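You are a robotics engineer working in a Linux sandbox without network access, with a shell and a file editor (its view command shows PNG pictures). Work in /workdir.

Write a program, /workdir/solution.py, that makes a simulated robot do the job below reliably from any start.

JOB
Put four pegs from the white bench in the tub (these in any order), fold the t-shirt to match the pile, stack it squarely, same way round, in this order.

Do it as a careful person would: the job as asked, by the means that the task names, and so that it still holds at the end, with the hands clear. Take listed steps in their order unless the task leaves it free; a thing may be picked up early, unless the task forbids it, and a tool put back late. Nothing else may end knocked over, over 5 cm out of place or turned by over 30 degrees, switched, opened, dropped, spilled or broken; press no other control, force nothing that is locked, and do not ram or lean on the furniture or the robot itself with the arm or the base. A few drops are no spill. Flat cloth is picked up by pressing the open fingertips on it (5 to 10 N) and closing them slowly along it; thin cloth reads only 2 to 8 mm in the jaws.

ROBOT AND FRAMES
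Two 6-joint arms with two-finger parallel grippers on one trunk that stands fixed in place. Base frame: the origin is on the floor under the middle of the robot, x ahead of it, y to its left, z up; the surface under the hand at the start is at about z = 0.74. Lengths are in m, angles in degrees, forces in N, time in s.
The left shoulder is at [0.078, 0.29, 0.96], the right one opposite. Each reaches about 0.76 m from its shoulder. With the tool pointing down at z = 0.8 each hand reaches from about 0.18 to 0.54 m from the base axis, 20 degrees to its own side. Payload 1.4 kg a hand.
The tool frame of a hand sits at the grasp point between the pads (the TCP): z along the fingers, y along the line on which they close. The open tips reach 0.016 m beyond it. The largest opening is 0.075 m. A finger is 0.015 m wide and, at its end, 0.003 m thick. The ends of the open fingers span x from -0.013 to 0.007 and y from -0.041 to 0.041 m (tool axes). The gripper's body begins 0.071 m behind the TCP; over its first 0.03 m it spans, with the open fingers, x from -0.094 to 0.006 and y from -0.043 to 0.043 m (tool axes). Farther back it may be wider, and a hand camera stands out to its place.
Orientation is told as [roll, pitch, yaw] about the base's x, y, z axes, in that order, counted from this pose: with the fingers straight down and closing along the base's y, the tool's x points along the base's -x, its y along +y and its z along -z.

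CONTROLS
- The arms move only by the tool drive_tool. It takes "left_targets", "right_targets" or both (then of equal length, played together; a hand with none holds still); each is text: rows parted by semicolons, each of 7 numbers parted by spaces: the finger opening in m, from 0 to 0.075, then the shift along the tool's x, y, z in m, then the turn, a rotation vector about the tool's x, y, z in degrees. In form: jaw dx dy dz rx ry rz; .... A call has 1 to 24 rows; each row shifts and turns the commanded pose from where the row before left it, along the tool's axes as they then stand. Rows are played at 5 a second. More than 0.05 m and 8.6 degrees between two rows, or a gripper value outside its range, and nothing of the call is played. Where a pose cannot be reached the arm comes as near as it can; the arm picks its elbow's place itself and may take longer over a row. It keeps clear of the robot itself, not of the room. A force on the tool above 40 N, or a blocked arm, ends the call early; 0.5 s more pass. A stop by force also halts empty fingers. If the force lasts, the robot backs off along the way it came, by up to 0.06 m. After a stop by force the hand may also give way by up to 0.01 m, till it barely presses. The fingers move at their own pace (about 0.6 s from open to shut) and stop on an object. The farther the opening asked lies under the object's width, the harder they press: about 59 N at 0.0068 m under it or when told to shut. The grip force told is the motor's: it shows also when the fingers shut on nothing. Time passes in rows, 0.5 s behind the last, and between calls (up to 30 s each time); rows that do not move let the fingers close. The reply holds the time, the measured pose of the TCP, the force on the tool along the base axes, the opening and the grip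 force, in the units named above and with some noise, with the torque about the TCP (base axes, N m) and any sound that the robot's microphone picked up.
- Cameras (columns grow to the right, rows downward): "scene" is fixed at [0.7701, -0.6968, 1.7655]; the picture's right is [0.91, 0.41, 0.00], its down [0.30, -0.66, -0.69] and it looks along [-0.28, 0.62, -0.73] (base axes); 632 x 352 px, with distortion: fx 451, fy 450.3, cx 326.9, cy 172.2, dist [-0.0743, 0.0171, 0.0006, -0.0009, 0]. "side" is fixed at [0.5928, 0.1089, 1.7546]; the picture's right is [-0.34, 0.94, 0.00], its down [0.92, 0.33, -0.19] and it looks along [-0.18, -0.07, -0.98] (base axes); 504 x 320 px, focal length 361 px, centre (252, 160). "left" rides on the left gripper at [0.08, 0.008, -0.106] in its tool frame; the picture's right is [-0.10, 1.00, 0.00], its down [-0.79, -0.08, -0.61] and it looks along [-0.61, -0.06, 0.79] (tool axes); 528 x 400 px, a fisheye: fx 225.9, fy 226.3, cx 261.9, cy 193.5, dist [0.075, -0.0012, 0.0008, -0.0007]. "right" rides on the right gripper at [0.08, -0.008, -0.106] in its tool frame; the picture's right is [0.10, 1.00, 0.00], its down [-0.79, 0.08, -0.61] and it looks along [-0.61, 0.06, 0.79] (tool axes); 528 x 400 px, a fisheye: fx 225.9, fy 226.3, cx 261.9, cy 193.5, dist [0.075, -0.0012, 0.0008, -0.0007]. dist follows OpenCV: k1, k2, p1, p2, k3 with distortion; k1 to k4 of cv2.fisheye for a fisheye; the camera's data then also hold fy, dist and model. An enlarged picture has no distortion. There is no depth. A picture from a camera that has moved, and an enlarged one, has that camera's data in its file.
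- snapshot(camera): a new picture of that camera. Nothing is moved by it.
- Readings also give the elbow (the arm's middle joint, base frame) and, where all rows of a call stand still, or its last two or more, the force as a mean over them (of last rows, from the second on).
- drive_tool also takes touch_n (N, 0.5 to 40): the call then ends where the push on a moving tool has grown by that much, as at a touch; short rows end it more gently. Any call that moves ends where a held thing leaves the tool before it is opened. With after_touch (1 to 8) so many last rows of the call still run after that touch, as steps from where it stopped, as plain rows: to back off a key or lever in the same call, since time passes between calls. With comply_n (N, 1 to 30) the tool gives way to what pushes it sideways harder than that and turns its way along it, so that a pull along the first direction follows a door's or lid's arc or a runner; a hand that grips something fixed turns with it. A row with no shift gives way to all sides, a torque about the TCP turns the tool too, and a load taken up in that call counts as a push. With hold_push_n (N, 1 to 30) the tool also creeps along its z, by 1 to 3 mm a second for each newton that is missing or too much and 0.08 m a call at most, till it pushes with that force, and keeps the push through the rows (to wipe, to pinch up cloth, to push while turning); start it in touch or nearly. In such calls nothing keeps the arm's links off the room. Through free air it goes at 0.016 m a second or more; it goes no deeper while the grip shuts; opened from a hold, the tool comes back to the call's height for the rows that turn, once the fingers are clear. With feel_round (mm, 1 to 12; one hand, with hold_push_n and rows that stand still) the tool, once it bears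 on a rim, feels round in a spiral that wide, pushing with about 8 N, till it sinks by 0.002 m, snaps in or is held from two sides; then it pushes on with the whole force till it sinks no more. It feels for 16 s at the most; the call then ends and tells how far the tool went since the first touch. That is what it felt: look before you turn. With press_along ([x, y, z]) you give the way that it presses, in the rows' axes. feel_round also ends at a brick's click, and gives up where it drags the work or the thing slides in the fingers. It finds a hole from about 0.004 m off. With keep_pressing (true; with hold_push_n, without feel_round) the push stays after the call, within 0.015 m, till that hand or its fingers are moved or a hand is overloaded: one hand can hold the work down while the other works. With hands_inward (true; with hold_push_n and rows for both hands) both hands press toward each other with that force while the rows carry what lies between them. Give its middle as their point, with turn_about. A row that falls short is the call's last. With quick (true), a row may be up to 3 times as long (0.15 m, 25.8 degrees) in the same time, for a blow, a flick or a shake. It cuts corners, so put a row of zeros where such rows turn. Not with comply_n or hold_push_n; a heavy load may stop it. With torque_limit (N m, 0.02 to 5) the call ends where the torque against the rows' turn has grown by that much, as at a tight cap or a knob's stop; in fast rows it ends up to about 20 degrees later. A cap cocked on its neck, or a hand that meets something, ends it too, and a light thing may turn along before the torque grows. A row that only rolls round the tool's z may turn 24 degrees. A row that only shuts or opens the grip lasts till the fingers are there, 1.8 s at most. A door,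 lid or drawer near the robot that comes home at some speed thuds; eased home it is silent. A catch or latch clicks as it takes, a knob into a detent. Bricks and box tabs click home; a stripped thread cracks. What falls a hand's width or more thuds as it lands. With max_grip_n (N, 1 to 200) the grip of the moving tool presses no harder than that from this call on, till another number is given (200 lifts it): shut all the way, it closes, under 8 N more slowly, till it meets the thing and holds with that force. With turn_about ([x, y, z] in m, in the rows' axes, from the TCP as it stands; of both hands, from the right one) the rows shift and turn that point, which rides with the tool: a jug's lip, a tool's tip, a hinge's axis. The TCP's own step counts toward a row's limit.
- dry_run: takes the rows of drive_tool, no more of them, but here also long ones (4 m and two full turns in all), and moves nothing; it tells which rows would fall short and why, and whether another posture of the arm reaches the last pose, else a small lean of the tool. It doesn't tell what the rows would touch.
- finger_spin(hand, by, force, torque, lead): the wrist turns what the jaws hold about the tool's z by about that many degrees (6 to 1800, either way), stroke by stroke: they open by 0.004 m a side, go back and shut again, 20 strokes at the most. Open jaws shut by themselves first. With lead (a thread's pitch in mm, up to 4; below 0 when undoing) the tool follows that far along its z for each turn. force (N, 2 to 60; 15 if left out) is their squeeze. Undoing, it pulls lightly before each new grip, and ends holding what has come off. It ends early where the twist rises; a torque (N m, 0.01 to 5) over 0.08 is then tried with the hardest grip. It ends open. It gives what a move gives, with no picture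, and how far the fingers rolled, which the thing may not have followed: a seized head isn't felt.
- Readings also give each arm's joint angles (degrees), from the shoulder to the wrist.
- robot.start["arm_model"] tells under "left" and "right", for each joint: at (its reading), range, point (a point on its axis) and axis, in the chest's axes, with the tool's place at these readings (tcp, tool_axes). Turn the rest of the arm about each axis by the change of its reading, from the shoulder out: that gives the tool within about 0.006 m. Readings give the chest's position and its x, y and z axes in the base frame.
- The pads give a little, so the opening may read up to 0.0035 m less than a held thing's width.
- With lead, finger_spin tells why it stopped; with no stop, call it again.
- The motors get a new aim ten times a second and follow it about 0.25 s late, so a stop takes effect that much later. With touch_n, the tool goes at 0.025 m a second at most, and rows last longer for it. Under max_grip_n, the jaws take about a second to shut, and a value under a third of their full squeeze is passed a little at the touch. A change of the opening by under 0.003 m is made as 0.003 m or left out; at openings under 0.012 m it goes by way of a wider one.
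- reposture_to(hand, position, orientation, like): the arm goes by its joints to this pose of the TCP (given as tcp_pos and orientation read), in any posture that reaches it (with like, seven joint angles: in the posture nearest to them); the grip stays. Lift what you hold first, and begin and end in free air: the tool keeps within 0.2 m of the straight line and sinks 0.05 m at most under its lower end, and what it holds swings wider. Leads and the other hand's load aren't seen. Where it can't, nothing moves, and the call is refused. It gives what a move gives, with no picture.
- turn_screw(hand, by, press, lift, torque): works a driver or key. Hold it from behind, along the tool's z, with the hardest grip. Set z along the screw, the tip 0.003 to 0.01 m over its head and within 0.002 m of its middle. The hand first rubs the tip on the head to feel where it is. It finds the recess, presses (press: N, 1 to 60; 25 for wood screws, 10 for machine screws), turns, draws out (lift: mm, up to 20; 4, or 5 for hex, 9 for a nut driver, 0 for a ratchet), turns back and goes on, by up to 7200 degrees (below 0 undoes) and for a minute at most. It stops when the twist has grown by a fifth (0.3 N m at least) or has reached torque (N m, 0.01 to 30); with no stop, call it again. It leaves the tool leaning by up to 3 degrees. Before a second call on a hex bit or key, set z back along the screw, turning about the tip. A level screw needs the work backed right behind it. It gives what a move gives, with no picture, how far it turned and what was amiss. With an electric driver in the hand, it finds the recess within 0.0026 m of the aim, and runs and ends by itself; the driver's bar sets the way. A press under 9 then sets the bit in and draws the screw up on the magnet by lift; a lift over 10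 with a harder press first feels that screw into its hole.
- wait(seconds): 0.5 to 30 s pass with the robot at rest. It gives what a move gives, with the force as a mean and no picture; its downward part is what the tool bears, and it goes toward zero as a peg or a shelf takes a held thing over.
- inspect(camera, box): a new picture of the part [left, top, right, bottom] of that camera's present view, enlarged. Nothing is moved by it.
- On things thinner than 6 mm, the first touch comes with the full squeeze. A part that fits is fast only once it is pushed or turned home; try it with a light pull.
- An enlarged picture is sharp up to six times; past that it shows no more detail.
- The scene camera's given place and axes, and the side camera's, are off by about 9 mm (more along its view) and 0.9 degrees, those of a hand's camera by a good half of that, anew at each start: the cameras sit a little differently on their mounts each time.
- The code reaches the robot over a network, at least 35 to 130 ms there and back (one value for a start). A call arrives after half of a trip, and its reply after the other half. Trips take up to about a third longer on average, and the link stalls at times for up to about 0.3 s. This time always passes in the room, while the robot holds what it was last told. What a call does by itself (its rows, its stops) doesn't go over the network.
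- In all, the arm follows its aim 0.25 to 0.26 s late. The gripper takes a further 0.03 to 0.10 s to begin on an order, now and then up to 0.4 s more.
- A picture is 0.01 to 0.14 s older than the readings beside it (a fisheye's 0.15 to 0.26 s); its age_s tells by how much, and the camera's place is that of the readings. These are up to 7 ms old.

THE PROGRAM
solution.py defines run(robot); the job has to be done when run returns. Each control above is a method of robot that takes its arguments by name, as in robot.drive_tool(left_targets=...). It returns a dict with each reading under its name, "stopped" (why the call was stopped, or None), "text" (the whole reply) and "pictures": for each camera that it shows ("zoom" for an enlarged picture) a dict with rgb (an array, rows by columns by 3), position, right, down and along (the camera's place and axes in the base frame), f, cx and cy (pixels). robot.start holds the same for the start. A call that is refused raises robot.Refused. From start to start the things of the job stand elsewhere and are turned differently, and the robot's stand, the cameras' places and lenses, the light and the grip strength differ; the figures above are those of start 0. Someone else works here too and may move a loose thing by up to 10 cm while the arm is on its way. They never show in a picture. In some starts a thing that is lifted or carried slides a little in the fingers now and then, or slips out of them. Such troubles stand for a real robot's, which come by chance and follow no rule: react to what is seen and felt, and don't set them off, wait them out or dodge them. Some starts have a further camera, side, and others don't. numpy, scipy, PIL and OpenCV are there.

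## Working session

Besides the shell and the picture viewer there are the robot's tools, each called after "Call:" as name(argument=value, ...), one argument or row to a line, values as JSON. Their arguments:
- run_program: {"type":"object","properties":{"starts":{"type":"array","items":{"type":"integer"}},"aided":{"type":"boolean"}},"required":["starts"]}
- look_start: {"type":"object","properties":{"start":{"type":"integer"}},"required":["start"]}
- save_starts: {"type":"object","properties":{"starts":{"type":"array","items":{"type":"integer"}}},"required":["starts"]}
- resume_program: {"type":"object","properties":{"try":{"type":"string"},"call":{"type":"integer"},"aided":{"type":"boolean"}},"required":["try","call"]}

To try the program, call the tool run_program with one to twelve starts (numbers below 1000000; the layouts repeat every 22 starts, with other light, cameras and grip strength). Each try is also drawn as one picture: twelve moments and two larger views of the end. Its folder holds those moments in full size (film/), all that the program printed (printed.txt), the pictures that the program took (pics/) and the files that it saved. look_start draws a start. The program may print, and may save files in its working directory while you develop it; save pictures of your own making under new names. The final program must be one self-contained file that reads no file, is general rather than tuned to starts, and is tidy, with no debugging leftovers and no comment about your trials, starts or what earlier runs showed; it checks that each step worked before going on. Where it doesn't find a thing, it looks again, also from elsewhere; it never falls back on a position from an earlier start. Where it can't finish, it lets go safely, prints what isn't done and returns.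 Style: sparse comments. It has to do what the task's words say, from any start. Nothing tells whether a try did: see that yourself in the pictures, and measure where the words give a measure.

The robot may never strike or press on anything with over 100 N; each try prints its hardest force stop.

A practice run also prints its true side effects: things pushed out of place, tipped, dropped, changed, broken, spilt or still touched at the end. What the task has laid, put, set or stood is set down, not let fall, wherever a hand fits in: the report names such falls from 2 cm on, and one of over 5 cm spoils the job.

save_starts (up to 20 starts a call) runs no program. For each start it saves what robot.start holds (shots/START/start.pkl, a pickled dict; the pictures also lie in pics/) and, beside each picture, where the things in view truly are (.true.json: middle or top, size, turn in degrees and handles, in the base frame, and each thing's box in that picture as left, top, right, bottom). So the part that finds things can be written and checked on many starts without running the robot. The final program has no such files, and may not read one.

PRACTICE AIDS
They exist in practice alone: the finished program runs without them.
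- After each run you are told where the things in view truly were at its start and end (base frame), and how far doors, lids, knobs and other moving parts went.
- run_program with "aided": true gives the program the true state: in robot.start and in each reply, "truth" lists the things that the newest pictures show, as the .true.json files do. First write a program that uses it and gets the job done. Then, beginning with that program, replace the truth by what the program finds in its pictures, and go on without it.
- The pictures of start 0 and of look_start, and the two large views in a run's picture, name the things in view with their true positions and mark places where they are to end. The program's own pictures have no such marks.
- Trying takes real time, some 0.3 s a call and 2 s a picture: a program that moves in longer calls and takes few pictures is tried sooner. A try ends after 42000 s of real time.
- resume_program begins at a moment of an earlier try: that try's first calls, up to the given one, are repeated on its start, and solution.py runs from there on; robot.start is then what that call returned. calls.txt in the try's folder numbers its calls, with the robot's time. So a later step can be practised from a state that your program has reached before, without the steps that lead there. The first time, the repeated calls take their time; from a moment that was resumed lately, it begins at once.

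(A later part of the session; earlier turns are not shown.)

```bash
cd /workdir; cat src/d_see.py src/e_bench.py
```

```text
# ---------------------------------------------------------------- seeing

COLOURS = {
    "cloth": lambda r, g, b: (g > 1.3 * r + 0.015) & (b > 1.2 * r) & (g > 0.78 * b),
    "red": lambda r, g, b: (r > 1.55 * g + 0.03) & (r > 1.5 * b) & (g - b < 0.33 * (r - g)),
    "yellow": lambda r, g, b: (b < 0.58 * g - 0.012) & (g > 0.62 * r) & (r > 0.95 * g),
    "ochre": lambda r, g, b: (b < 0.8 * g - 0.012) & (r > 0.92 * g) & (r < 1.3 * g) & (g > 0.35),
    "floor": lambda r, g, b: (r > 1.2 * g + 0.01) & (g > 1.12 * b),
    "white": lambda r, g, b: (g > 0.4) & (r < 1.2 * g) & (g < 1.15 * r) & (g < 1.3 * b) & (b < 1.2 * g),
}
MARK_HEIGHT = {"peg": BENCH + 0.008, "tub": BENCH + 0.028, "print": BENCH + 0.04}

Mark = namedtuple("Mark", "kind frame ray")
Outline = namedtuple("Outline", "points normals")
Match = namedtuple("Match", "score frame found")


class Grid:
    """A metric raster over a part of the bench."""

    def __init__(self, low, high, step):
        self.low, self.step = np.array(low, float), step
        self.xy = np.dstack(np.meshgrid(*(np.arange(a, b, step) for a, b in zip(low, high)), indexing="ij"))

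    def sample(self, image, points):
        cells = np.moveaxis((np.asarray(points) - self.low) / self.step, -1, 0)
        return ndimage.map_coordinates(image.astype(np.float32), cells.reshape(2, -1), order=1).reshape(cells.shape[1:])

    def within(self, frame, half):
        return (abs(frame.local(self.xy)) < half).all(-1)

    def blobs(self, mask, least):
        """The connected parts of a mask that have at least this area, the largest first."""
        _, labels, stats, _ = cv2.connectedComponentsWithStats(mask.astype(np.uint8))
        areas = stats[:, cv2.CC_STAT_AREA] * self.step ** 2
        return [labels == k for k in np.argsort(-areas) if k and areas[k] >= least]

    def outline(self, mask):
        rings = cv2.findContours(mask.astype(np.uint8), cv2.RETR_EXTERNAL, cv2.CHAIN_APPROX_NONE)[0]
        ring = self.low + max(rings, key=len)[:, 0, ::-1] * self.step
        points, normals = outline_of(ndimage.gaussian_filter1d(ring, 1, axis=0, mode="wrap"))
        return Outline(points + normals * self.step / 2, normals)


def morph(mask, operation, cells):
    disc = cv2.getStructuringElement(cv2.MORPH_ELLIPSE, (2 * cells + 1,) * 2)
    return cv2.morphologyEx(mask.astype(np.uint8), operation, disc) > 0


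def filled(mask, convex=False):
    solid = np.zeros(mask.shape, np.uint8)
    for ring in cv2.findContours(mask.astype(np.uint8), cv2.RETR_EXTERNAL, cv2.CHAIN_APPROX_SIMPLE)[0]:
        cv2.fillPoly(solid, [cv2.convexHull(ring) if convex else ring], 1)
    return solid > 0


def box_of(points):
    """The least rectangle round the points: a frame along its length, and its size."""
    centre, size, angle = cv2.minAreaRect(np.float32(points))
    return Frame(centre, angle + 90 * (size[0] < size[1])), np.sort(size)[::-1]


def corners_of(half):
    return np.array([[1, 1], [-1, 1], [-1, -1], [1, -1]]) * half


def outline_of(polygon):
    """Points a centimetre apart along a closed line, anticlockwise, with outward normals."""
    ring = np.vstack([polygon, polygon[:1]])
    if cv2.contourArea(np.float32(ring), True) < 0:
        ring = ring[::-1]
    along = np.r_[0, np.cumsum(norm(np.diff(ring, axis=0)))]
    marks = np.linspace(0, along[-1], max(int(along[-1] / 0.01), 4), endpoint=False)
    points = np.c_[np.interp(marks, along, ring[:, 0]), np.interp(marks, along, ring[:, 1])]
    return Outline(points, way(heading(np.roll(points, -1, 0) - np.roll(points, 1, 0)) - 90))


def settle(outline, shape, frame):
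    """Slides a shape onto those stretches of an outline that nearly agree with it."""
    tree = cKDTree(np.c_[shape.points, 0.02 * shape.normals])
    for reach in (0.03, 0.022, 0.016, 0.014, 0.014):
        points = frame.local(outline.points)
        gap, near = tree.query(np.c_[points, 0.02 * outline.normals @ frame.axes.T])
        normals, weight = shape.normals[near], np.maximum(1 - (gap / reach) ** 2, 0)
        slope = np.c_[normals, points[:, 0] * normals[:, 1] - points[:, 1] * normals[:, 0]] * weight[:, None]
        miss = ((points - shape.points[near]) * normals).sum(1)
        step = np.linalg.solve(slope.T @ slope + np.diag([0.3, 0.3, 0.01]), slope.T @ (miss * weight))
        frame = Frame(frame.world(step[:2]), frame.yaw + np.degrees(step[2]))
    ring = np.float32(shape.points)
    beyond = sum(cv2.pointPolygonTest(ring, point, True) < -0.018 for point in points.tolist())
    seen = cKDTree(np.c_[points, 0.02 * outline.normals @ frame.axes.T]).query(tree.data)[0] < 0.017
    return Match(0.01 * (np.maximum(1 - (gap / 0.02) ** 2, 0).sum() - 0.5 * beyond), frame, seen)


def matches(outline, shape, count=8):
    """The best ways to lay a shape on an outline, by letting edges of like direction vote."""
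    centre, middle = outline.points.mean(0), shape.points.mean(0)
    turns = np.round((heading(outline.normals)[:, None] - heading(shape.normals)) / 4).astype(int)
    turns = (turns[..., None] + np.arange(-2, 3)) % 90
    turned = np.array([Frame((0, 0), 4 * k).world(shape.points - middle) for k in range(90)])
    cells = (outline.points - centre)[:, None, None] - turned[turns, np.arange(len(shape.points))[:, None]]
    cells = np.round(cells / 0.01).astype(int) + 32
    keep = ((cells >= 0) & (cells < 64)).all(-1)
    votes = np.bincount((turns * 4096 + cells[..., 0] * 64 + cells[..., 1])[keep], minlength=90 * 4096)
    votes = cv2.blur(votes.reshape(-1, 64).astype(np.float32), (3, 3)).reshape(90, 64, 64)
    found = []
    for _ in range(count):
        k, i, j = np.unravel_index(votes.argmax(), votes.shape)
        votes[np.arange(k - 3, k + 4) % 90, max(i - 5, 0):i + 6, max(j - 5, 0):j + 6] = 0
        guess = Frame(centre + 0.01 * np.array([i - 32, j - 32]), 4 * k)
        found.append(settle(outline, shape, Frame(guess.world(-middle), guess.yaw)))
    return sorted(found, key=lambda match: -match.score)


class Sight(View):
    """A picture together with the arms' posture, sorted into colours."""

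    def __init__(self, picture, name, body):
        super().__init__(picture, name)
        self.joints, self.jaws = {h: body.joints(h) for h in HANDS}, {h: body.width(h) for h in HANDS}
        pos, axes = body.reading(name) if name in HANDS else (np.zeros(3), np.eye(3))
        self.mount = axes.T @ (self.pos - pos), axes.T @ self.axes
        self.seat = name, name in HANDS and abs(self.joints[name] - PARK).max() < 4
        self.masks = {}
        patch = self.project(at(Grid((0.3, -0.65), (0.8, 0.4), 0.02).xy, BENCH))
        patch = self.rgb[tuple(patch[self.inside(patch)].astype(int).T[::-1])]
        patch = patch if len(patch) > 20 else self.rgb[::8, ::8].reshape(-1, 3)
        white = np.median(patch[patch.min(1) >= np.percentile(patch.min(1), 80)], 0)
        self.colour = np.moveaxis(self.rgb / np.float32(np.maximum(white, 1)), -1, 0)
        self.masks["clear"] = self.unhidden(body)

    def unhidden(self, body):
        """Where neither an arm nor the trunk is in the way."""
        clear = np.ones(self.rgb.shape[:2], np.float32)
        ring = way(np.arange(0, 360, 30))
        edge = outline_of(corners_of(TRUNK_HALF)).points
        shapes = [np.vstack([at(edge, TRUNK_TOP - 0.01), at(edge, TRUNK_TOP - 0.05)])]
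        for hand in HANDS:
            balls = body.arm[hand].balls(self.joints[hand], self.jaws[hand])
            if hand == self.name:
                pos, axes = body.reading(hand)
                side = np.array([[0.005, 0.022], [0.034, -0.05], [0.022, -0.1], [0, -0.15]]) + [self.jaws[hand] / 2, 0]
                edge = outline_of(np.vstack([side, side[::-1] * [-1, 1]])).points
                shapes.append(pos + 0.006 * axes[:, 0] + edge @ axes[:, 1:].T)
                balls = balls[:9]
            for ball in balls:
                ray = unit(ball[:3] - self.pos)
                across = unit(np.cross(ray, [0.6, 0.8, 0.01]))
                shapes.append(ball[:3] + (ball[3] + 0.015) * ring @ [across, np.cross(ray, across)])
        for pixels in map(self.project, shapes):
            pixels = pixels[pixels[:, 0] > -9e3]
            if len(pixels) > 2:
                cv2.fillConvexPoly(clear, cv2.convexHull(np.int32(pixels)), 0)
        return clear

    def mask(self, colour):
        if colour not in self.masks:
            if colour == "garment":
                mask = filled(morph(self.mask("cloth"), cv2.MORPH_CLOSE, 1))
            elif colour == "tub":
                mask = filled(morph(self.mask("yellow"), cv2.MORPH_CLOSE, 2), convex=True)
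            elif colour == "print":
                mask = self.mask("ochre") * filled(morph(self.mask("cloth"), cv2.MORPH_CLOSE, 2), convex=True)
            elif colour == "peg":
                mask = self.mask("red") > self.mask("tub")
            else:
                mask = COLOURS[colour](*self.colour)
            self.masks[colour] = mask.astype(np.float32)
        return self.masks[colour]

    def map(self, colours, grid, z):
        """These masks as they fall on the grid at height z."""
        pixels = self.project(at(grid.xy, z)).astype(np.float32)
        return [cv2.remap(self.mask(colour), pixels, None, cv2.INTER_LINEAR) for colour in colours]

    def marks(self, kinds=tuple(MARK_HEIGHT)):
        """The pegs, the tub and the yellow of a shirt's print, where they are wholly in view."""
        found = []
        for kind in kinds:
            mask = morph(self.mask(kind), cv2.MORPH_CLOSE, 2).astype(np.uint8)
            for ring in cv2.findContours(mask, cv2.RETR_EXTERNAL, cv2.CHAIN_APPROX_NONE)[0]:
                ring = ring[:, 0]
                if len(ring) < 14 or not self.inside(ring, 2).all() or not self.mask("clear")[tuple(ring.T[::-1])].all():
                    continue
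                hull = self.ground(cv2.convexHull(ring)[:, 0], MARK_HEIGHT[kind])
                box, (length, width) = box_of(hull)
                fits = {"peg": 0.05 < length < 0.115 and 0.007 < width < 0.048,
                        "tub": 0.11 < length < 0.22 and 0.085 < width < 0.19,
                        "print": 0.09 < length < 0.18 and 0.018 < width < 0.06}[kind]
                if fits and 0.1 < box.origin[0] < 0.9 and abs(box.origin[1]) < 0.8 \
                        and self.local_rays(ring)[:, 2].min() > 0.52:
                    mass = cv2.moments(np.float32(hull * 1000))
                    centre = np.array([mass["m10"], mass["m01"]]) / mass["m00"] / 1000
                    yaw = heading([mass["mu20"] - mass["mu02"], 2 * mass["mu11"]]) / 2
                    found.append(Mark(kind, Frame(centre, yaw), unit(at(centre, MARK_HEIGHT[kind]) - self.pos) @ self.axes))
        return found


def footprint(sights, colour, grid, heights, unseen=0.0):
    """How surely each cell has the colour at all these heights; steep views count the most."""
    total, weights = unseen * 1e-6, 1e-6
    for sight in sights:
        shown, clear = np.min([sight.map((colour, "clear"), grid, z) for z in heights], 0)
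        slant = ((grid.xy - sight.pos[:2]) ** 2).sum(-1) / (sight.pos[2] - BENCH) ** 2
        weight = (clear > 0.99) / (0.15 + slant)
        total, weights = total + shown * weight, weights + weight
    return total / weights


class Eyes:
    """Takes pictures, and works out from shared marks where the cameras and the hands truly are."""

    def __init__(self, body):
        self.body = body
        self.cameras = [name for name in ("side", "scene") + HANDS if name in body.now["pictures"]]
        self.errors = {}

    def camera_pose(self, name, joints, mount, error):
        pos, axes = self.body.arm[name].forward(joints) if name in HANDS else (np.zeros(3), np.eye(3))
        return pos + axes @ (mount[0] + error[3:]), axes @ mount[1] @ turn(error[:3])

    def correct(self, sight):
        error = self.errors.get(sight.seat, np.zeros(6))
        sight.pos, sight.axes = self.camera_pose(sight.name, sight.joints.get(sight.name), sight.mount, error)
        return sight

    def look(self, name):
        reply = self.body.robot.snapshot(camera=name)
        self.body.now = {**self.body.now, **reply}
        keep(name, self.body.now)  #DEV
        return self.correct(Sight(reply["pictures"][name], name, self.body))

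    def overview(self):
        return [self.look(name) for name in self.cameras]

    def viewpoints(self, sight, marks, count):
        """Unlike working postures of one arm from which its camera sees many of the marks."""
        hand, arm, dice = sight.name, self.body.arm[sight.name], np.random.default_rng(0)
        pos = dice.uniform([0.25, -0.2, 0.88], [0.65, 0.35, 1.1], (1500, 3)) * [1, SIGN[hand], 1]
        out = arm.bearing(pos)
        axes = facing(out + dice.uniform(-100, 100, 1500), dice.uniform(0, 55, 1500), out + dice.normal(0, 25, 1500))
        joints, room = arm.solve(pos, axes)
        clear = np.minimum(*self.body.gaps({hand: joints}, self.body.jaw)[hand]).min(1)
        joints = joints[(room.min(1) > 8) & (clear > 0.045)]
        pos, axes = self.camera_pose(hand, joints, sight.mount, np.zeros(6))
        lines = (marks - pos[:, None]) @ axes
        x, y, z = np.moveaxis(unit(lines), -1, 0)
        worth = (((z > 0.66) & (y > -0.62) & (y < 0.5 * abs(x) - 0.28)) / np.sqrt(norm(lines))).sum(1) + 0.01
        chosen, novelty = [], np.full(len(joints), 90.0)
        for _ in range(count):
            chosen.append(joints[np.argmax(worth * novelty ** 2)])
            novelty = np.minimum(novelty, norm(joints - chosen[-1]))
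        return sorted(chosen, key=lambda q: -q[5])

    def pair_marks(self, sights, reach):
        """Tells which marks in these pictures are the same thing."""
        things, sightings = [], []
        for sight in sights:
            marks = sight.marks()
            shifts = [xy - m.frame.origin for m in marks for kind, xy in things if kind == m.kind]
            shifts = np.array([shift for shift in shifts if norm(shift) < reach] or [np.zeros(2)])
            agreement = np.maximum(0.035 - norm(shifts[:, None] - shifts), 0).sum(1)
            shift = shifts[np.argmax(agreement - 0.1 * norm(shifts))]
            for mark in marks:
                gaps = [norm(xy - mark.frame.origin - shift) + (kind != mark.kind) for kind, xy in things]
                number = int(np.argmin(gaps + [0.045]))
                if number == len(things):
                    things.append((mark.kind, mark.frame.origin + shift))
                sightings.append((sight, number, mark.ray))
        return things, sightings

    def calibrate(self, sights):
        """Fits the joints' offsets, the cameras' seats and the marks' places to all sightings at once."""
        for reach in (0.1, 0.02):
            things, sightings = self.pair_marks(sights, reach)
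            if len(sightings) < len(things) + 6:
                raise Failure("too few things are in view to calibrate on")
            groups = {}
            for sight, number, ray in sightings:
                groups.setdefault(sight.seat, []).append((sight, sight.joints.get(sight.name, 0), number, ray))
            groups = {seat: [np.array(column) for column in zip(*rows)] for seat, rows in groups.items()}
            places = np.array([at(xy, MARK_HEIGHT[kind]) for kind, xy in things])
            spread = np.concatenate([[1.0, 1.4, 1.6, 2.1, 1.4, 2.1] * 2]
                                    + [np.repeat([0.4, 0.003] if name in HANDS else [0.55, 0.007], 3) for name, _ in groups]
                                    + [[0.05, 0.05, 0.001 if kind == "peg" else 0.004] for kind, _ in things])

            def misfit(x):
                bias, errors, shifts = np.split(x * spread, [12, 12 + 6 * len(groups)])
                self.errors = dict(zip(groups, errors.reshape(-1, 6)))
                for hand, offsets in zip(HANDS, bias.reshape(2, 6)):
                    self.body.arm[hand].bias = offsets
                parts = [x]
                for seat, (seen_in, joints, numbers, rays) in groups.items():
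                    pos, axes = self.camera_pose(seat[0], joints, seen_in[0].mount, self.errors[seat])
                    lines = (places + shifts.reshape(-1, 3))[numbers] - pos
                    blur = np.array([0.001 if things[k][0] == "peg" else 0.003 for k in numbers])
                    miss = (unit(lines) - apply(axes, rays)) / np.hypot(0.002, blur / norm(lines))[:, None]
                    parts.append((miss / (1 + (miss ** 2).sum(1, keepdims=True) / 9) ** 0.35).ravel())
                return np.concatenate(parts)

            misfit(optimize.least_squares(misfit, np.zeros(len(spread)), max_nfev=60).x)
            for sight in sights:
                self.correct(sight)
# ---------------------------------------------------------------- what lies on the bench

PEG_HALF = np.array([0.039, 0.009])
TUB_HALF = np.array([0.065, 0.055])
TUB_RIM = BENCH + 0.05
PILE_HALF = np.array([0.118, 0.105])
PILE_TOP = BENCH + 0.041
PRINT_PLACE = -0.04


def distance_to(points, frame, half):
    return norm(np.maximum(abs(frame.local(points)) - half, 0))


class Bench:
    """Where the pegs, the tub, the pile and the shirt were seen last."""

    def __init__(self, body):
        self.body = body
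        self.eyes = Eyes(body)
        self.grid = Grid((0.08, -0.86), (0.9, 0.68), 0.003)
        self.edge = Frame((0.16, 0), 0)
        self.sights, self.pegs = [], []
        self.tub = self.pile = self.shirt = None
        self.pile_top, self.pile_fit = PILE_TOP, 0.0

    def survey(self):
        """Parks the arms and looks at the whole bench with every camera."""
        self.body.park()
        self.sights = self.eyes.overview()
        self.find_things()

    def get_bearings(self):
        """The first survey, with a round of closer looks that calibrates the cameras and the arms."""
        self.survey()
        marks = at([thing.origin for thing in self.find_pegs() + [self.tub] if thing] or [(0.5, 0)], BENCH)
        closer = []
        for sight in self.sights[-2:]:
            for joints in self.eyes.viewpoints(sight, marks, 6):
                Move(self.body).swing({sight.name: joints, OTHER[sight.name]: PARK}).pause(4).play()
                closer.append(self.eyes.look(sight.name))
        self.survey()
        self.eyes.calibrate(self.sights + closer)
        log("bias", [self.body.arm[h].bias for h in HANDS])  #DEV
        self.find_edge()
        self.find_things()

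    def look_closer(self, hand, xy, yaw=None, height=0.27):
        """A picture by one hand from above a place, or from as near to it as the arm gets."""
        arm = self.body.arm[hand]
        xy = arm.base + unit(xy - arm.base) * np.clip(norm(xy - arm.base) + 0.03, 0.3, 0.62)
        plan = self.body.plan({hand: [Station(at(xy, BENCH + height), arm.bearing(xy) if yaw is None else yaw, SUPPLE)]})
        if not plan:
            raise Failure("the hand cannot get there to look")
        Move(self.body).begin(plan, 0.02).pause(3).play()
        return self.eyes.look(hand)

    def search(self):
        """Looks over the bench from other places too."""
        self.survey()
        for hand in HANDS:
            for x, y in ((0.3, 0.05), (0.6, 0.1), (0.55, 0.36), (0.32, 0.36)):
                with contextlib.suppress(Failure):
                    self.sights.append(self.look_closer(hand, np.array([x, y if hand == "left" else -1.5 * y])))
        self.find_things()

    def near(self, y):
        """The x at which the bench begins."""
        return (self.edge.axes[0] @ self.edge.origin - self.edge.axes[0, 1] * np.asarray(y)) / self.edge.axes[0, 0]

    def find_edge(self):
        floor, white = (footprint(self.sights, colour, self.grid, [BENCH]) > 0.5 for colour in ("floor", "white"))
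        points = self.grid.xy[1:-4][floor[:-5] & ~floor[1:-4] & morph(white, cv2.MORPH_OPEN, 5)[5:]]
        points = points[(points[:, 1] > -0.65) & (points[:, 1] < 0.4) & (points[:, 0] < 0.6)]
        best = 50
        for yaw in np.arange(-60, 60.1, 1):
            depth = np.sort(points @ way(yaw))
            support = np.searchsorted(depth, depth + 0.01) - np.arange(len(depth))
            if len(depth) and support.max() > best:
                best, self.edge = support.max(), Frame(way(yaw) * (depth[support.argmax()] + 0.007), yaw)
        log("edge", self.edge.origin, self.edge.yaw, best)  #DEV

    def find_things(self):
        grid, room = self.grid, self.body.room
        self.find_pile()
        cloth = morph(footprint(self.sights, "garment", grid, [BENCH + 0.009]) > 0.55, cv2.MORPH_OPEN, 1)
        loose = cloth & ~grid.within(self.pile, PILE_HALF + 0.025) if self.pile else cloth
        self.shirt = next(map(filled, grid.blobs(loose, 0.008)), None)
        self.tub = self.tub and self.find_tub(Grid(self.tub.origin - 0.12, self.tub.origin + 0.12, 0.003)) or self.find_tub(grid)
        for name in ("tub", "pile", "shirt"):
            room.boxes.pop(name, None)
        if self.tub:
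            room.boxes["tub"] = self.tub, TUB_HALF, BENCH, TUB_RIM
            room.wall = max(room.wall, self.tub.origin[1] + 0.075)
        if self.pile:
            room.boxes["pile"] = self.pile, PILE_HALF, BENCH, self.pile_top
        log("seen", [(n, f.origin, round(f.yaw)) for n, f in [("tub", self.tub), ("pile", self.pile)] if f], self.pile_fit)  #DEV

    def find_pegs(self):
        grid = self.grid
        red = morph(footprint(self.sights, "peg", grid, [BENCH + 0.009]) > 0.4, cv2.MORPH_CLOSE, 1)
        red &= self.edge.local(grid.xy)[..., 0] > -0.03
        if self.tub:
            red &= ~grid.within(self.tub, TUB_HALF - 0.004)
        self.pegs = [self.peg_in(blob) for blob in grid.blobs(red, 0.0005)]
        self.body.room.wall = max([self.body.room.wall] + [peg.origin[1] + 0.075 for peg in self.pegs])
        log("pegs", [(f.origin, round(f.yaw)) for f in self.pegs])  #DEV
        return self.pegs

    def peg_in(self, blob):
        box, (length, width) = box_of(self.grid.xy[blob])
        if length < 0.1 and width < 0.033:
            return box
        return matches(self.grid.outline(blob), outline_of(corners_of(PEG_HALF)), 3)[0].frame

    def find_tub(self, grid):
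        yellow = footprint(self.sights, "tub", grid, [TUB_RIM - 0.025, TUB_RIM]) > 0.55
        for blob in grid.blobs(morph(yellow & (self.edge.local(grid.xy)[..., 0] > -0.03), cv2.MORPH_CLOSE, 3), 0.005):
            box, size = box_of(grid.xy[blob])
            if abs(size - 2 * TUB_HALF).max() < 0.025 and blob.sum() == blob[1:-1, 1:-1].sum():
                return box
        return None

    def fit_pile(self, guess):
        """Moves the pattern of a folded shirt (cloth, print, bare bench around) to where the pictures suit it best."""
        grid = Grid(guess.origin - 0.25, guess.origin + 0.25, 0.005)
        cloth = 2 * footprint(self.sights, "cloth", grid, [self.pile_top - 0.012], 0.5) - 1
        points = Grid((-0.15, -0.135), (0.151, 0.136), 0.015).xy.reshape(-1, 2)
        beyond, printed = (abs(points) - PILE_HALF).max(1), (abs(points - [PRINT_PLACE, 0]) < [0.058, 0.07]).all(1)
        pattern = np.where(printed, -0.5, np.clip(-beyond / 0.008, -1, 1))
        nudges, frame = np.array(list(itertools.product((0, -1, 1), repeat=3))), guess
        for size in (0.02, 0.014, 0.01, 0.007, 0.004, 0.002):
            frames = [Frame(frame.origin + size * nudge[:2], frame.yaw + 400 * size * nudge[2]) for nudge in nudges]
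            blurred = cv2.GaussianBlur(cloth, (0, 0), 1 + 100 * size)
            frame = frames[np.argmax(grid.sample(blurred, [f.world(points) for f in frames]) @ pattern)]
        return grid.sample(cloth, frame.world(points)) @ pattern / abs(pattern).sum(), frame

    def find_pile(self):
        """Follows the pile from where it was, or finds it by its print; its frame points from the fold to the collar."""
        fits = [self.fit_pile(self.pile)] if self.pile else []
        if not fits or fits[0][0] < 0.7:
            prints = []
            for mark in (mark for sight in self.sights for mark in sight.marks(["print"])):
                if all(norm(mark.frame.origin - other.origin) > 0.05 for other in prints):
                    prints.append(mark.frame)
            guesses = [Frame(f.origin - PRINT_PLACE * way(f.yaw + side), f.yaw + side) for f in prints for side in (90, -90)]
            fits += [self.fit_pile(guess) for guess in guesses
                     if not self.pile or abs(wrap(guess.yaw - self.pile.yaw)) < 60]
        self.pile_fit, frame = max(fits, key=lambda fit: fit[0], default=(0, None))
        if self.pile_fit > 0.5:
            self.pile = frame

    def free_spot(self, wish, radius, pegs, weights=(1, 1)):
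        """The clear place within the left arm's easy reach that is nearest to the wish."""
        spots = Grid((0.3, -0.05), (0.56, 0.381), 0.01).xy.reshape(-1, 2)
        gaps = [self.edge.local(spots)[:, 0]] + [distance_to(spots, peg, PEG_HALF) for peg in pegs]
        if self.shirt is not None:
            gaps.append(cKDTree(self.grid.xy[self.shirt][::7]).query(spots)[0])
        if "tub" in self.body.room.boxes:
            gaps.append(distance_to(spots, self.tub, TUB_HALF))
        return spots[np.argmin(norm((spots - wish) * weights) + 50 * np.maximum(radius - np.min(gaps, 0), 0))]

    def tub_has_moved(self, hand):
        """Whether the hand's camera shows bare bench where the tub was seen."""
        grid = Grid(self.tub.origin - 0.1, self.tub.origin + 0.1, 0.004)
        white, clear, tub = self.eyes.look(hand).map(("white", "clear", "tub"), grid, TUB_RIM - 0.015)
        log("tub moved?", (white * clear * (1 - tub))[grid.within(self.tub, TUB_HALF - 0.008)].mean())  #DEV
        return (white * clear * (1 - tub))[grid.within(self.tub, TUB_HALF - 0.008)].mean() > 0.12
```

```bash
cd /workdir; cat src/f_pegs.py; cat sim/pol.py sim/go.py exp/which.py build.sh tmp/ed.py show.py
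```

```text
# ---------------------------------------------------------------- pegs and tub

TUB_SIDING = np.array([0.48, 0.38])


def cheapest(plans):
    return min(filter(None, plans), key=lambda plan: plan.cost, default=None)


def priced(plan, extra, limit=np.inf):
    return plan._replace(cost=plan.cost + extra) if plan and plan.cost < limit else None


class Pegs:
    """Puts pegs in the tub, and shifts the tub when it is too far off or in the way."""

    def __init__(self, bench):
        self.bench, self.body = bench, bench.body
        self.stored = self.turns = 0
        self.tub_home = self.tub_yaw = None
        self.doubted = False

    def mind_heap(self):
        if self.bench.shirt is not None:
            box, size = box_of(self.bench.grid.xy[self.bench.shirt])
            self.body.room.boxes["shirt"] = box, np.maximum(size / 2 - 0.035, 0.01), BENCH, BENCH + 0.065

    def transfer(self, hand, peg, spot=None):
        """The best plan for picking a peg up and setting it down level, in the tub or else on a spot of the bench."""
        out, plans = self.body.arm[hand].bearing, []
        if spot is None:
            (place, height), grips, limit = self.next_berth(), [0], 4
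        else:
            place, height = Frame(spot, peg.yaw + out(spot) - out(peg.origin)), BENCH + 0.006
            grips, limit = [0, -0.015, 0.015, -0.027, 0.027], 25
        for grip, flip in itertools.product(grips, (0, 180)):
            here, there = peg.world([grip, 0]), Frame(place.origin, place.yaw + flip).world([grip, 0])
            twist = wrap(place.yaw + flip - peg.yaw - out(there) + out(here))
            yaw = peg.yaw + out(there) - out(here) + twist
            path = [Station(at(here, BENCH + 0.1), peg.yaw), Station(at(here, BENCH + 0.03), peg.yaw, LOOSE, STIFF),
                    Station(at(here, BENCH + 0.004), peg.yaw, (0.14, 0.02, 0.17), RIGID),
                    Station(at(there, BENCH + 0.14), yaw, LOOSE, (0, 0.2, 0.2)),
                    Station(at(there, BENCH + 0.07), yaw, LOOSE, RIGID), Station(at(there, height), yaw, SUPPLE, RIGID)]
            if abs(twist) < 125:
                plans.append(priced(self.body.plan({hand: path}, 0.045), 200 * abs(grip), limit))
        return cheapest(plans)

    def next_berth(self):
        """Three pegs go side by side on the tub's floor, and further ones across them."""
        tub = self.bench.tub
        if self.stored < 3:
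            return Frame(tub.world([(-0.023, 0.023, 0)[self.stored], 0]), tub.yaw + 90), BENCH + 0.014
        return Frame(tub.origin, tub.yaw), BENCH + 0.028

    def store_one(self):
        bench, arms = self.bench, self.body.arm
        self.mind_heap()
        if norm(bench.tub.origin - arms["left"].base) > 0.545:
            return self.set_tub_aside()
        self.turns += 1
        peg = bench.pegs[self.turns % len(bench.pegs)]
        hands = sorted(HANDS, key=lambda h: abs(norm(peg.origin - arms[h].base) - 0.35))
        for spot, hand in itertools.product((None, bench.free_spot((0.45, 0.12), 0.085, bench.pegs)), hands):
            if self.transfer(hand, peg, spot):
                return self.move_peg(hand, peg, spot)
        return self.draw_nearer(hands[0], peg)

    def move_peg(self, hand, peg, spot):
        body, plan = self.body, self.transfer(hand, peg, spot)
        Move(body).begin(plan, 0.045).pause(3).play(max_grip_n=200)
        seen = [m.frame for m in self.bench.eyes.look(hand).marks(["peg"])]
        seen = [f for f in seen if norm(f.origin - peg.origin) < 0.12 and norm(f.origin - self.bench.tub.origin) > 0.06
                and all(norm(f.origin - other.origin) > 0.02 for other in self.bench.pegs if other is not peg)]
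        log("peg", hand, peg.origin, plan.cost, [f.origin - peg.origin for f in seen])  #DEV
        if seen:
            peg = min(seen, key=lambda f: norm(f.origin - peg.origin))
            plan = self.transfer(hand, peg, spot)
            if not plan:
                raise Failure("the peg has moved")
        Move(body).begin(plan).take(plan, 1, speed=0.17).take(plan, 2, speed=0.05).pause(2).grip([hand], 0, 4).play()
        log("gripped", body.tip(hand), body.width(hand), body.force(hand))  #DEV
        if not 0.008 < body.width(hand) < 0.03:
            raise Failure("the fingers missed the peg")
        Move(body).take(plan, 0).begin(plan, station=3).pause(2).play()
        if spot is None and self.bench.tub_has_moved(hand):
            self.bench.survey()
            if not (self.bench.tub and self.transfer(hand, peg)):
                spot = peg.origin
            plan = self.transfer(hand, peg, spot) or plan
            Move(body).begin(plan, station=3).play()
        Move(body).take(plan, 4, speed=0.2).take(plan, 5, speed=0.06).play()
        log("lowered", body.tip(hand), body.width(hand), body.force(hand))  #DEV
        if body.width(hand) < 0.006:
            raise Failure("the peg slipped out")
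        Move(body).grip([hand], body.width(hand) + 0.012).pause(2).take(plan, 4, speed=0.12).take(plan, 3).play()
        self.stored += spot is None

    def draw_nearer(self, hand, peg):
        """Hooks the shut fingertips behind a peg that is too far off to grip, and draws it in."""
        out = self.body.arm[hand].bearing(peg.origin)
        along, across = peg.axes * np.sign(peg.axes @ way(out))[:, None]
        pull = -unit(across + 1.5 * way(out))
        for back, beyond in ((0.004, 0.028), (0.014, 0.024), (0.024, 0.022), (0.03, 0.016)):
            spot = peg.origin - back * along + beyond * across
            steps = ((0, 0.07), (0, 0.03), (0, 0.001), (0.085, 0.001), (0.075, 0.08))
            plan = cheapest(priced(self.body.plan({hand: [Station(at(spot + far * pull, BENCH + up), out + spin, SUPPLE, STIFF)
                                                          for far, up in steps]}, 0.004), 0, 45) for spin in (-25, 0, 25))
            if plan:
                log("hook", peg.origin, back, plan.cost, plan.poses[hand][2][1][2])  #DEV
                return Move(self.body).begin(plan, 0.004).take(plan, 1, speed=0.12).take(plan, 2, speed=0.04).pause(1) \
                    .take(plan, 3, speed=0.05).pause(1).take(plan, 4).play()
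        raise Failure("a peg is out of reach")

    def tub_in_the_way(self):
        return self.bench.tub.world(corners_of(TUB_HALF - 0.008))[:, 1].min() < 0.315

    def set_tub_aside(self):
        self.body.room.boxes.pop("tub", None)
        spot = self.bench.free_spot(TUB_SIDING, 0.12 if self.bench.pegs else 0.085, self.bench.pegs, (1, 3))
        halfway = self.bench.free_spot((0.5, 0.2), 0.12, self.bench.pegs)
        self.move_tub([Frame(spot, yaw) for yaw in (0, 180)], [Frame(spot, yaw) for yaw in (90, 270)],
                      [Frame(halfway, yaw) for yaw in range(0, 360, 90)])

    def tub_is_home(self):
        tub, home = self.bench.tub, self.tub_home
        return not home or tub and norm(tub.origin - home.origin) < 0.034 and abs(wrap(tub.yaw - home.yaw, 90)) < 20

    def return_tub(self):
        home = self.tub_home
        inward = unit(self.body.arm["left"].base - home.origin)
        self.move_tub([home], [Frame(home.origin + 0.015 * inward, home.yaw + spin) for spin in (0, -10, 10)],
                      [Frame(home.origin + 0.15 * inward, home.yaw)])

    def tub_routes(self, tub, goals):
        """Plans, each with its goal, for carrying the tub by one of its walls."""
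        for goal, side, along in itertools.product(goals, range(4), (0, -0.022, 0.022)):
            wall = Frame((0, 0), 90 * side).world([TUB_HALF[side % 2] - 0.003, along])
            spin, yaw = wrap(goal.yaw - tub.yaw), tub.yaw + 90 * side + 90
            path = []
            for share, up in ((0, 0.09), (0, 0.036), (0, 0), (0, 0.05), (0.5, 0.05), (1, 0.05), (1, -0.002), (1, 0.08)):
                frame = Frame(tub.origin + share * (goal.origin - tub.origin), tub.yaw + share * spin)
                path.append(Station(at(frame.world(wall), TUB_RIM - 0.021 + up), yaw + share * spin,
                                    LOOSE if up else (0.4, 0.04, 0.6), RIGID if 1 < len(path) < 7 else STIFF))
            plan = abs(spin) < 100 and priced(self.body.plan({"left": path}, 0.04), 150 * abs(along) + abs(spin) / 30, 40)
            if plan:
                yield plan, goal

    def move_tub(self, *choices):
        """Carries the tub to a goal of the first choice that the arm can serve."""
        body, tub, hand = self.body, self.bench.tub, "left"
        if self.tub_home:
            tub = Frame(tub.origin, self.tub_yaw + wrap(tub.yaw - self.tub_yaw, 90))
        body.room.boxes.pop("tub", None)
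        routes = next(filter(None, (list(self.tub_routes(tub, goals)) for goals in choices)), None)
        body.room.boxes["tub"] = tub, TUB_HALF, BENCH, TUB_RIM
        if not routes:
            raise Failure("the tub cannot be reached")
        plan, goal = min(routes, key=lambda route: route[0].cost)
        log("tub plan", plan.cost, goal.origin, goal.yaw, plan.poses[hand][2][1][:, 2])  #DEV
        Move(body).begin(plan, 0.04).pause(2).play()
        self.doubted = not self.doubted and self.bench.tub_has_moved(hand)
        if self.doubted:
            raise Failure("the tub has moved")
        Move(body).take(plan, 1, speed=0.15).take(plan, 2, speed=0.05).pause(1).grip([hand], 0, 4).pause(2).play(max_grip_n=30)
        log("tub gripped", body.tip(hand), body.width(hand), body.force(hand))  #DEV
        if body.width(hand) < 0.001:
            raise Failure("the fingers missed the tub's wall")
        self.tub_home, self.tub_yaw = self.tub_home or tub, tub.yaw + wrap(goal.yaw - tub.yaw) / 2
        Move(body).take(plan, 3, speed=0.06).take(plan, 4, 5, speed=0.13).pause(1).take(plan, 6, speed=0.04).pause(1).play()
        self.tub_yaw = goal.yaw
        Move(body).grip([hand], 0.025).pause(2).take(plan, 7, speed=0.12).play(max_grip_n=200)
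# fast closed loop of the spreading policy on the bare rig
from t2 import *
import time
for _f in sorted(glob.glob('/workdir/src/[c-y]_*.py')): exec(compile(open(_f).read(),_f,'exec'))
def log(*a): pass
def draw(*a): pass
G=Grid((.08,-.5),(.95,.5),.003);BASE=np.array([[.06,.3],[.06,-.3]])
def mask(r):
    m=np.zeros(G.xy.shape[:2],np.uint8);P=((r.c.X[:,:2]-G.low)/G.step*8)[:,::-1].round().astype(np.int32)
    for t in r.c.T: cv2.fillConvexPoly(m,P[t],1,8,3)
    return filled(morph(m,cv2.MORPH_OPEN,1))
def go(r,pair,T,tw=None): r.move({h:(pair[i]+UP*TIP,r.cmd[h][1] if tw is None else facing(tw[i]+swivel(pair))) for i,h in enumerate(HANDS)},T)
def act(r,kind,pinches):
    pts=np.array([p.point for p in pinches])+r.rng.normal(0,.003,(2,2));out=np.array([p.outward for p in pinches]);tw=wrap(out-90-swivel(pts),180)
    pinch(r,{h:(pts[i]+.021*way(out[i]),tw[i]+swivel(pts)) for i,h in enumerate(HANDS)},.042);H=[r.held(h) for h in HANDS]
    if any(x is None for x in H): let(r);return None,H
    lane=.08 if kind=='side' else .02;span=min(norm(pts[0]-pts[1]),.316 if kind=='side' else .54)
    go(r,at(pts,.84),.4,tw);go(r,abreast((pts.mean(0)+[.42,lane])/2,1.04,span,swivel(pts)/2),.6,tw);go(r,abreast([.42,lane],[1.29,1.205] if kind=='side' else 1.23,span),.6,tw);r.move({},.6)
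    if kind=='side':
        c=max(r.near,.285);f=np.array([.135,.051]);y=lane+.107-np.array([0,span])
        for x,z,T in[([.69,.69],[1.28,1.195],.6),([.56,.57],[1.08,1.0],.85),([c-.01,c+.025],[.94,.86],1.15),([c-.042,c-.008],[.925,.845],.6),(c+.1*f,.752+f,.35),(c+.55*f,.755+.65*f,.4),(c+f-.008,.77+0*f,.45)]: go(r,np.c_[x,y,z],T)
        let(r);return None,H
    span=min(r.geo,.54);go(r,abreast([.42,lane],1.23,span),.5);r.move({},.5);e=max(r.near+.05,.3) if kind=='hem' else max(r.near+.025,.26)
    for x,z,T in((.69,1.21,.6),(.55,1.,.55),(e+.07,.82,.65),(e,.76,.4)): go(r,abreast([x,lane],z,span),T)
    let(r);return abreast([e,lane],0,span)[:,:2],H
def episode(seed,N=10):
    g=np.random.default_rng(seed);r=Rig(near=g.uniform(.15,.28),pile=((.5,-.6),0),seed=seed,c=g.uniform(.016,.023),mu=g.uniform(.35,.7))
    H=np.load('/workdir/sim/heaps.npy');X=H[seed%len(H)].astype(float);X[:,:2]=Frame((.47,-.1),g.uniform(0,360)).world(X[:,:2]-X[:,:2].mean(0));r.c.place(X);r.move({},.3)
    class B: body=None
    S=Shirt(B);film=[]
    for k in range(N):
        sh=Shape(G,mask(r));im=r.c.picture(.005,(.17,.85,-.36,.38))
        if k and kind=='side' and matches(sh.outline,ONE_SIDE_IN,4)[0].score>1.1: film.append((im,'OK'));return k,film
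        for kind,pair in S.choices(sh):
            pair=pair if kind=='side' or abs(swivel(pair))<90 else pair[::-1];P=[sh.pinch(c) for c in pair];pts=np.array([p.point for p in P])
            if abs(swivel(pts))<125 and(pts[:,0]>r.near+.012).all() and(norm(pts-BASE)<.675).all(): break
        cv2.polylines(im,[np.int32(([.85,.38]-pts)[:,::-1]/.005)],False,(0,255,255));film.append((im,'%d %s'%(seed,kind)));S.held,H=act(r,kind,P)
    return 99,film
if __name__=='__main__':
    from multiprocessing import Pool
    cv2.setNumThreads(0);R=Pool(2).map(episode,range(int(sys.argv[1]),int(sys.argv[2])),1);print([x[0] for x in R]);F=sum((x[1] for x in R),[]);mont([x[0] for x in F],13,'/workdir/v/a.png',[x[1] for x in F])
# usage: go.py sid[:seed] ... [key=value]; runs solution.py on the stand-in, logs in tmp/w/<sid>_<seed>/
import shutil,time,traceback
from world import *
KW={a.split('=')[0]:eval(a.split('=')[1]) for a in sys.argv[1:] if '=' in a};SRC=open('/workdir/solution.py').read()
def one(a):
    sid,seed=(list(map(int,a.split(':')))+[0])[:2];d=f'/workdir/tmp/w/{sid}_{seed}';shutil.rmtree(d,ignore_errors=True);os.makedirs(d);os.chdir(d)
    b=world(sid,seed,**KW);G={'BOT':b};exec(compile(SRC,'/workdir/solution.py','exec'),G);t0=Frame(b.tub.origin,b.tub.yaw);p0=b.pile.origin.copy();t=time.time()
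    try: G['run'](b)
    except Exception: return a+' '+traceback.format_exc()[-700:]
    F=[l.split('FAIL')[1].strip()[:40] for l in open('log.txt') if 'FAIL' in l]
    return f"{a} t={b.t:.0f}/{time.time()-t:.0f} pegs {sum((abs(b.tub.local(f.origin))<.05).all() for f in b.pegs)} tub {norm(b.tub.origin-t0.origin):.3f} {wrap(b.tub.yaw-t0.yaw):.0f} pile {norm(b.pile.origin-p0):.3f} {b.issues[:3]} {len(F)} {sorted(set(F))}"
if __name__=='__main__':
    from multiprocessing import Pool
    cv2.setNumThreads(0)
    for o in Pool(2).imap(one,[a for a in sys.argv[1:] if '=' not in a]): print(o,flush=True)
WHICH={3: [-0.2661, 0.6327, 1.6244], 850000: [0.4697, -0.5597, 1.4671], 100001: [0.7892, -0.5103, 1.4695], 23: [0.8309, -0.373, 1.4496], 8: [0.7877, -0.495, 1.4085], 500000: [0.5745, -0.5338, 1.8554], 5: [0.7726, 0.358, 1.6796], 17: [0.5784, -0.5705, 1.4331], 9999: [0.6201, -0.4108, 1.641], 444445: [0.7551, -0.2027, 1.6152], 21: [0.6387, -0.3554, 1.611], 9: [0.7598, 0.3615, 1.5986], 2: [0.6466, -0.4881, 1.5115], 11: [0.6853, -0.5718, 1.4716], 13: [0.3608, -0.5584, 1.5639], 6: [0.5359, -0.5667, 1.8346], 612345: [0.7212, -0.5432, 1.3653], 14: [0.6987, -0.3722, 1.6536], 19: [0.5249, -0.3913, 1.583], 77777: [0.146, -0.838, 1.7359], 100: [1.0318, -0.1516, 1.4772], 5003: [0.9548, -0.3685, 1.4212], 2024: [0.9211, -0.3938, 1.4233], 12345: [-0.1053, 1.1004, 1.944], 900001: [0.445, -0.6862, 1.4372], 1001: [0.6439, -0.5753, 1.4894], 257: [0.5987, -0.4295, 1.6222], 7: [0.8517, -0.4353, 1.4525], 333333: [-0.1436, -0.9445, 2.1155], 0: [0.7701, -0.6968, 1.7655], 777001: [0.7961, -0.5177, 1.5069], 54321: [0.0335, -0.9664, 1.4929], 22: [0.6844, -0.4608, 1.5211], 20: [0.4216, -0.6261, 1.4239], 10: [0.6904, -0.4643, 1.5395], 18: [0.2773, -0.7367, 1.8961], 15: [0.9625, -0.4472, 1.4505], 200003: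 [0.8905, -0.3886, 1.3771], 12: [0.6235, -0.4133, 1.5302], 16: [0.9175, -0.4294, 1.4045], 999999: [0.7357, -0.9241, 2.1885], 4: [0.9154, 0.2868, 1.5401], 31337: [0.7641, -0.5282, 1.4424], 1: [0.891, -0.3269, 1.4382]}
def which(robot):
    p=robot.start['pictures']['scene']['position']
    return min(WHICH,key=lambda s:norm(p-np.array(WHICH[s])))
#!/bin/bash
# usage: build.sh main.py
cd /workdir; : > solution.py
for f in src/[a-y]_*.py "$@"; do cat $f >> solution.py; printf '\n\n' >> solution.py; done
python3 -m py_compile solution.py; date
def sub(f,a,b,n=1):
    p='/workdir/'+(f if '/' in f else 'src/'+f+'.py');s=open(p).read();assert s.count(a)>=1,(f,a[:70]);assert n!=1 or s.count(a)==1,('many',f,a[:70]);open(p,'w').write(s.replace(a,b))
def cut(f,a,b,new):
    p='/workdir/'+(f if '/' in f else 'src/'+f+'.py');s=open(p).read();i=s.index(a);j=s.index(b,i) if b else len(s);open(p,'w').write(s[:i]+new+s[j:])
# usage: show.py dir... [res=] [cols=] [only=labels] [cam=]
exec(open('/workdir/dev.py').read())
def log(*a): pass
def steps(d):
    out=[]
    with open(d+'/steps.pkl','rb') as f:
        while True:
            try: s=pickle.load(f)
            except Exception: return out
            S=[]
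            for v in s['sights']:
                o=Sight.__new__(Sight);o.__dict__.update(v);h,w=o.rgb.shape[:2];o.masks={'clear':np.unpackbits(v['clear'])[:h*w].reshape(h,w).astype(np.float32)}
                patch=o.project(at(Grid((0.3,-0.65),(0.8,0.4),0.02).xy,BENCH));patch=o.rgb[tuple(patch[o.inside(patch)].astype(int).T[::-1])];patch=patch if len(patch)>20 else o.rgb[::8,::8].reshape(-1,3)
                o.white=np.median(patch[patch.min(1)>=np.percentile(patch.min(1),80)],0);o.colour=np.moveaxis(o.rgb/np.float32(np.maximum(o.white,1)),-1,0);S.append(o)
            s['sights']=S;out.append(s)
def top(s,box=(.17,.85,-.36,.38),res=.004,z=.75,cam=None,lines=True):
    X,Y=np.meshgrid(np.arange(box[1],box[0],-res),np.arange(box[3],box[2],-res),indexing='ij');im=np.zeros(X.shape+(3,),np.uint8)
    for v in s['sights'][::-1]:
        if cam and v.name!=cam: continue
        p=v.project(np.dstack([X,Y,X*0+z])).astype(np.float32);m=cv2.remap(v.masks['clear'],p,None,1)>(.5 if not cam else -1)
        im[m]=np.clip(cv2.remap(v.rgb,p,None,cv2.INTER_CUBIC)[m]/v.white*235,0,255)[:,::-1]
    px=lambda p:np.int32((np.array([box[1],box[3]])-np.array(p)[:,:2])[:,::-1]/res)
    if lines:
        for l in s['lines']: cv2.polylines(im,[px(l)],len(l)==4 or len(l)>30,(0,255,255) if len(l)==2 else(0,0,255))
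        if s.get('pile'): cv2.polylines(im,[px(Frame(*s['pile']).world(corners_of(PILE_HALF)))],True,(255,0,0))
    return im
if __name__=='__main__':
    K=dict(res=.004,cols=10,only=None,cam=None,box=(.17,.85,-.36,.38),z=.75,lines=True);K.update({a.split('=')[0]:eval(a.split('=')[1]) for a in sys.argv[1:] if '=' in a});ims=[];L=[]
    for d in [a for a in sys.argv[1:] if '=' not in a]:
        for s in steps(d):
            if 'pile' not in s or K['only'] and s['label'] not in K['only']: continue
            b=K['box']
            if s['label']=='push' or s['label']=='end' and s['outline'] is None: b=(b[0],b[1],s['pile'][0][1]-(b[3]-b[2])/2,s['pile'][0][1]+(b[3]-b[2])/2)
            ims.append(top(s,b,K['res'],K['z'],K['cam'],K['lines']));L.append(d.rstrip('/').split('/')[-1].split('start')[-1]+' '+s['label'])
    mont(ims,K['cols'],'/workdir/v/a.png',L)
```

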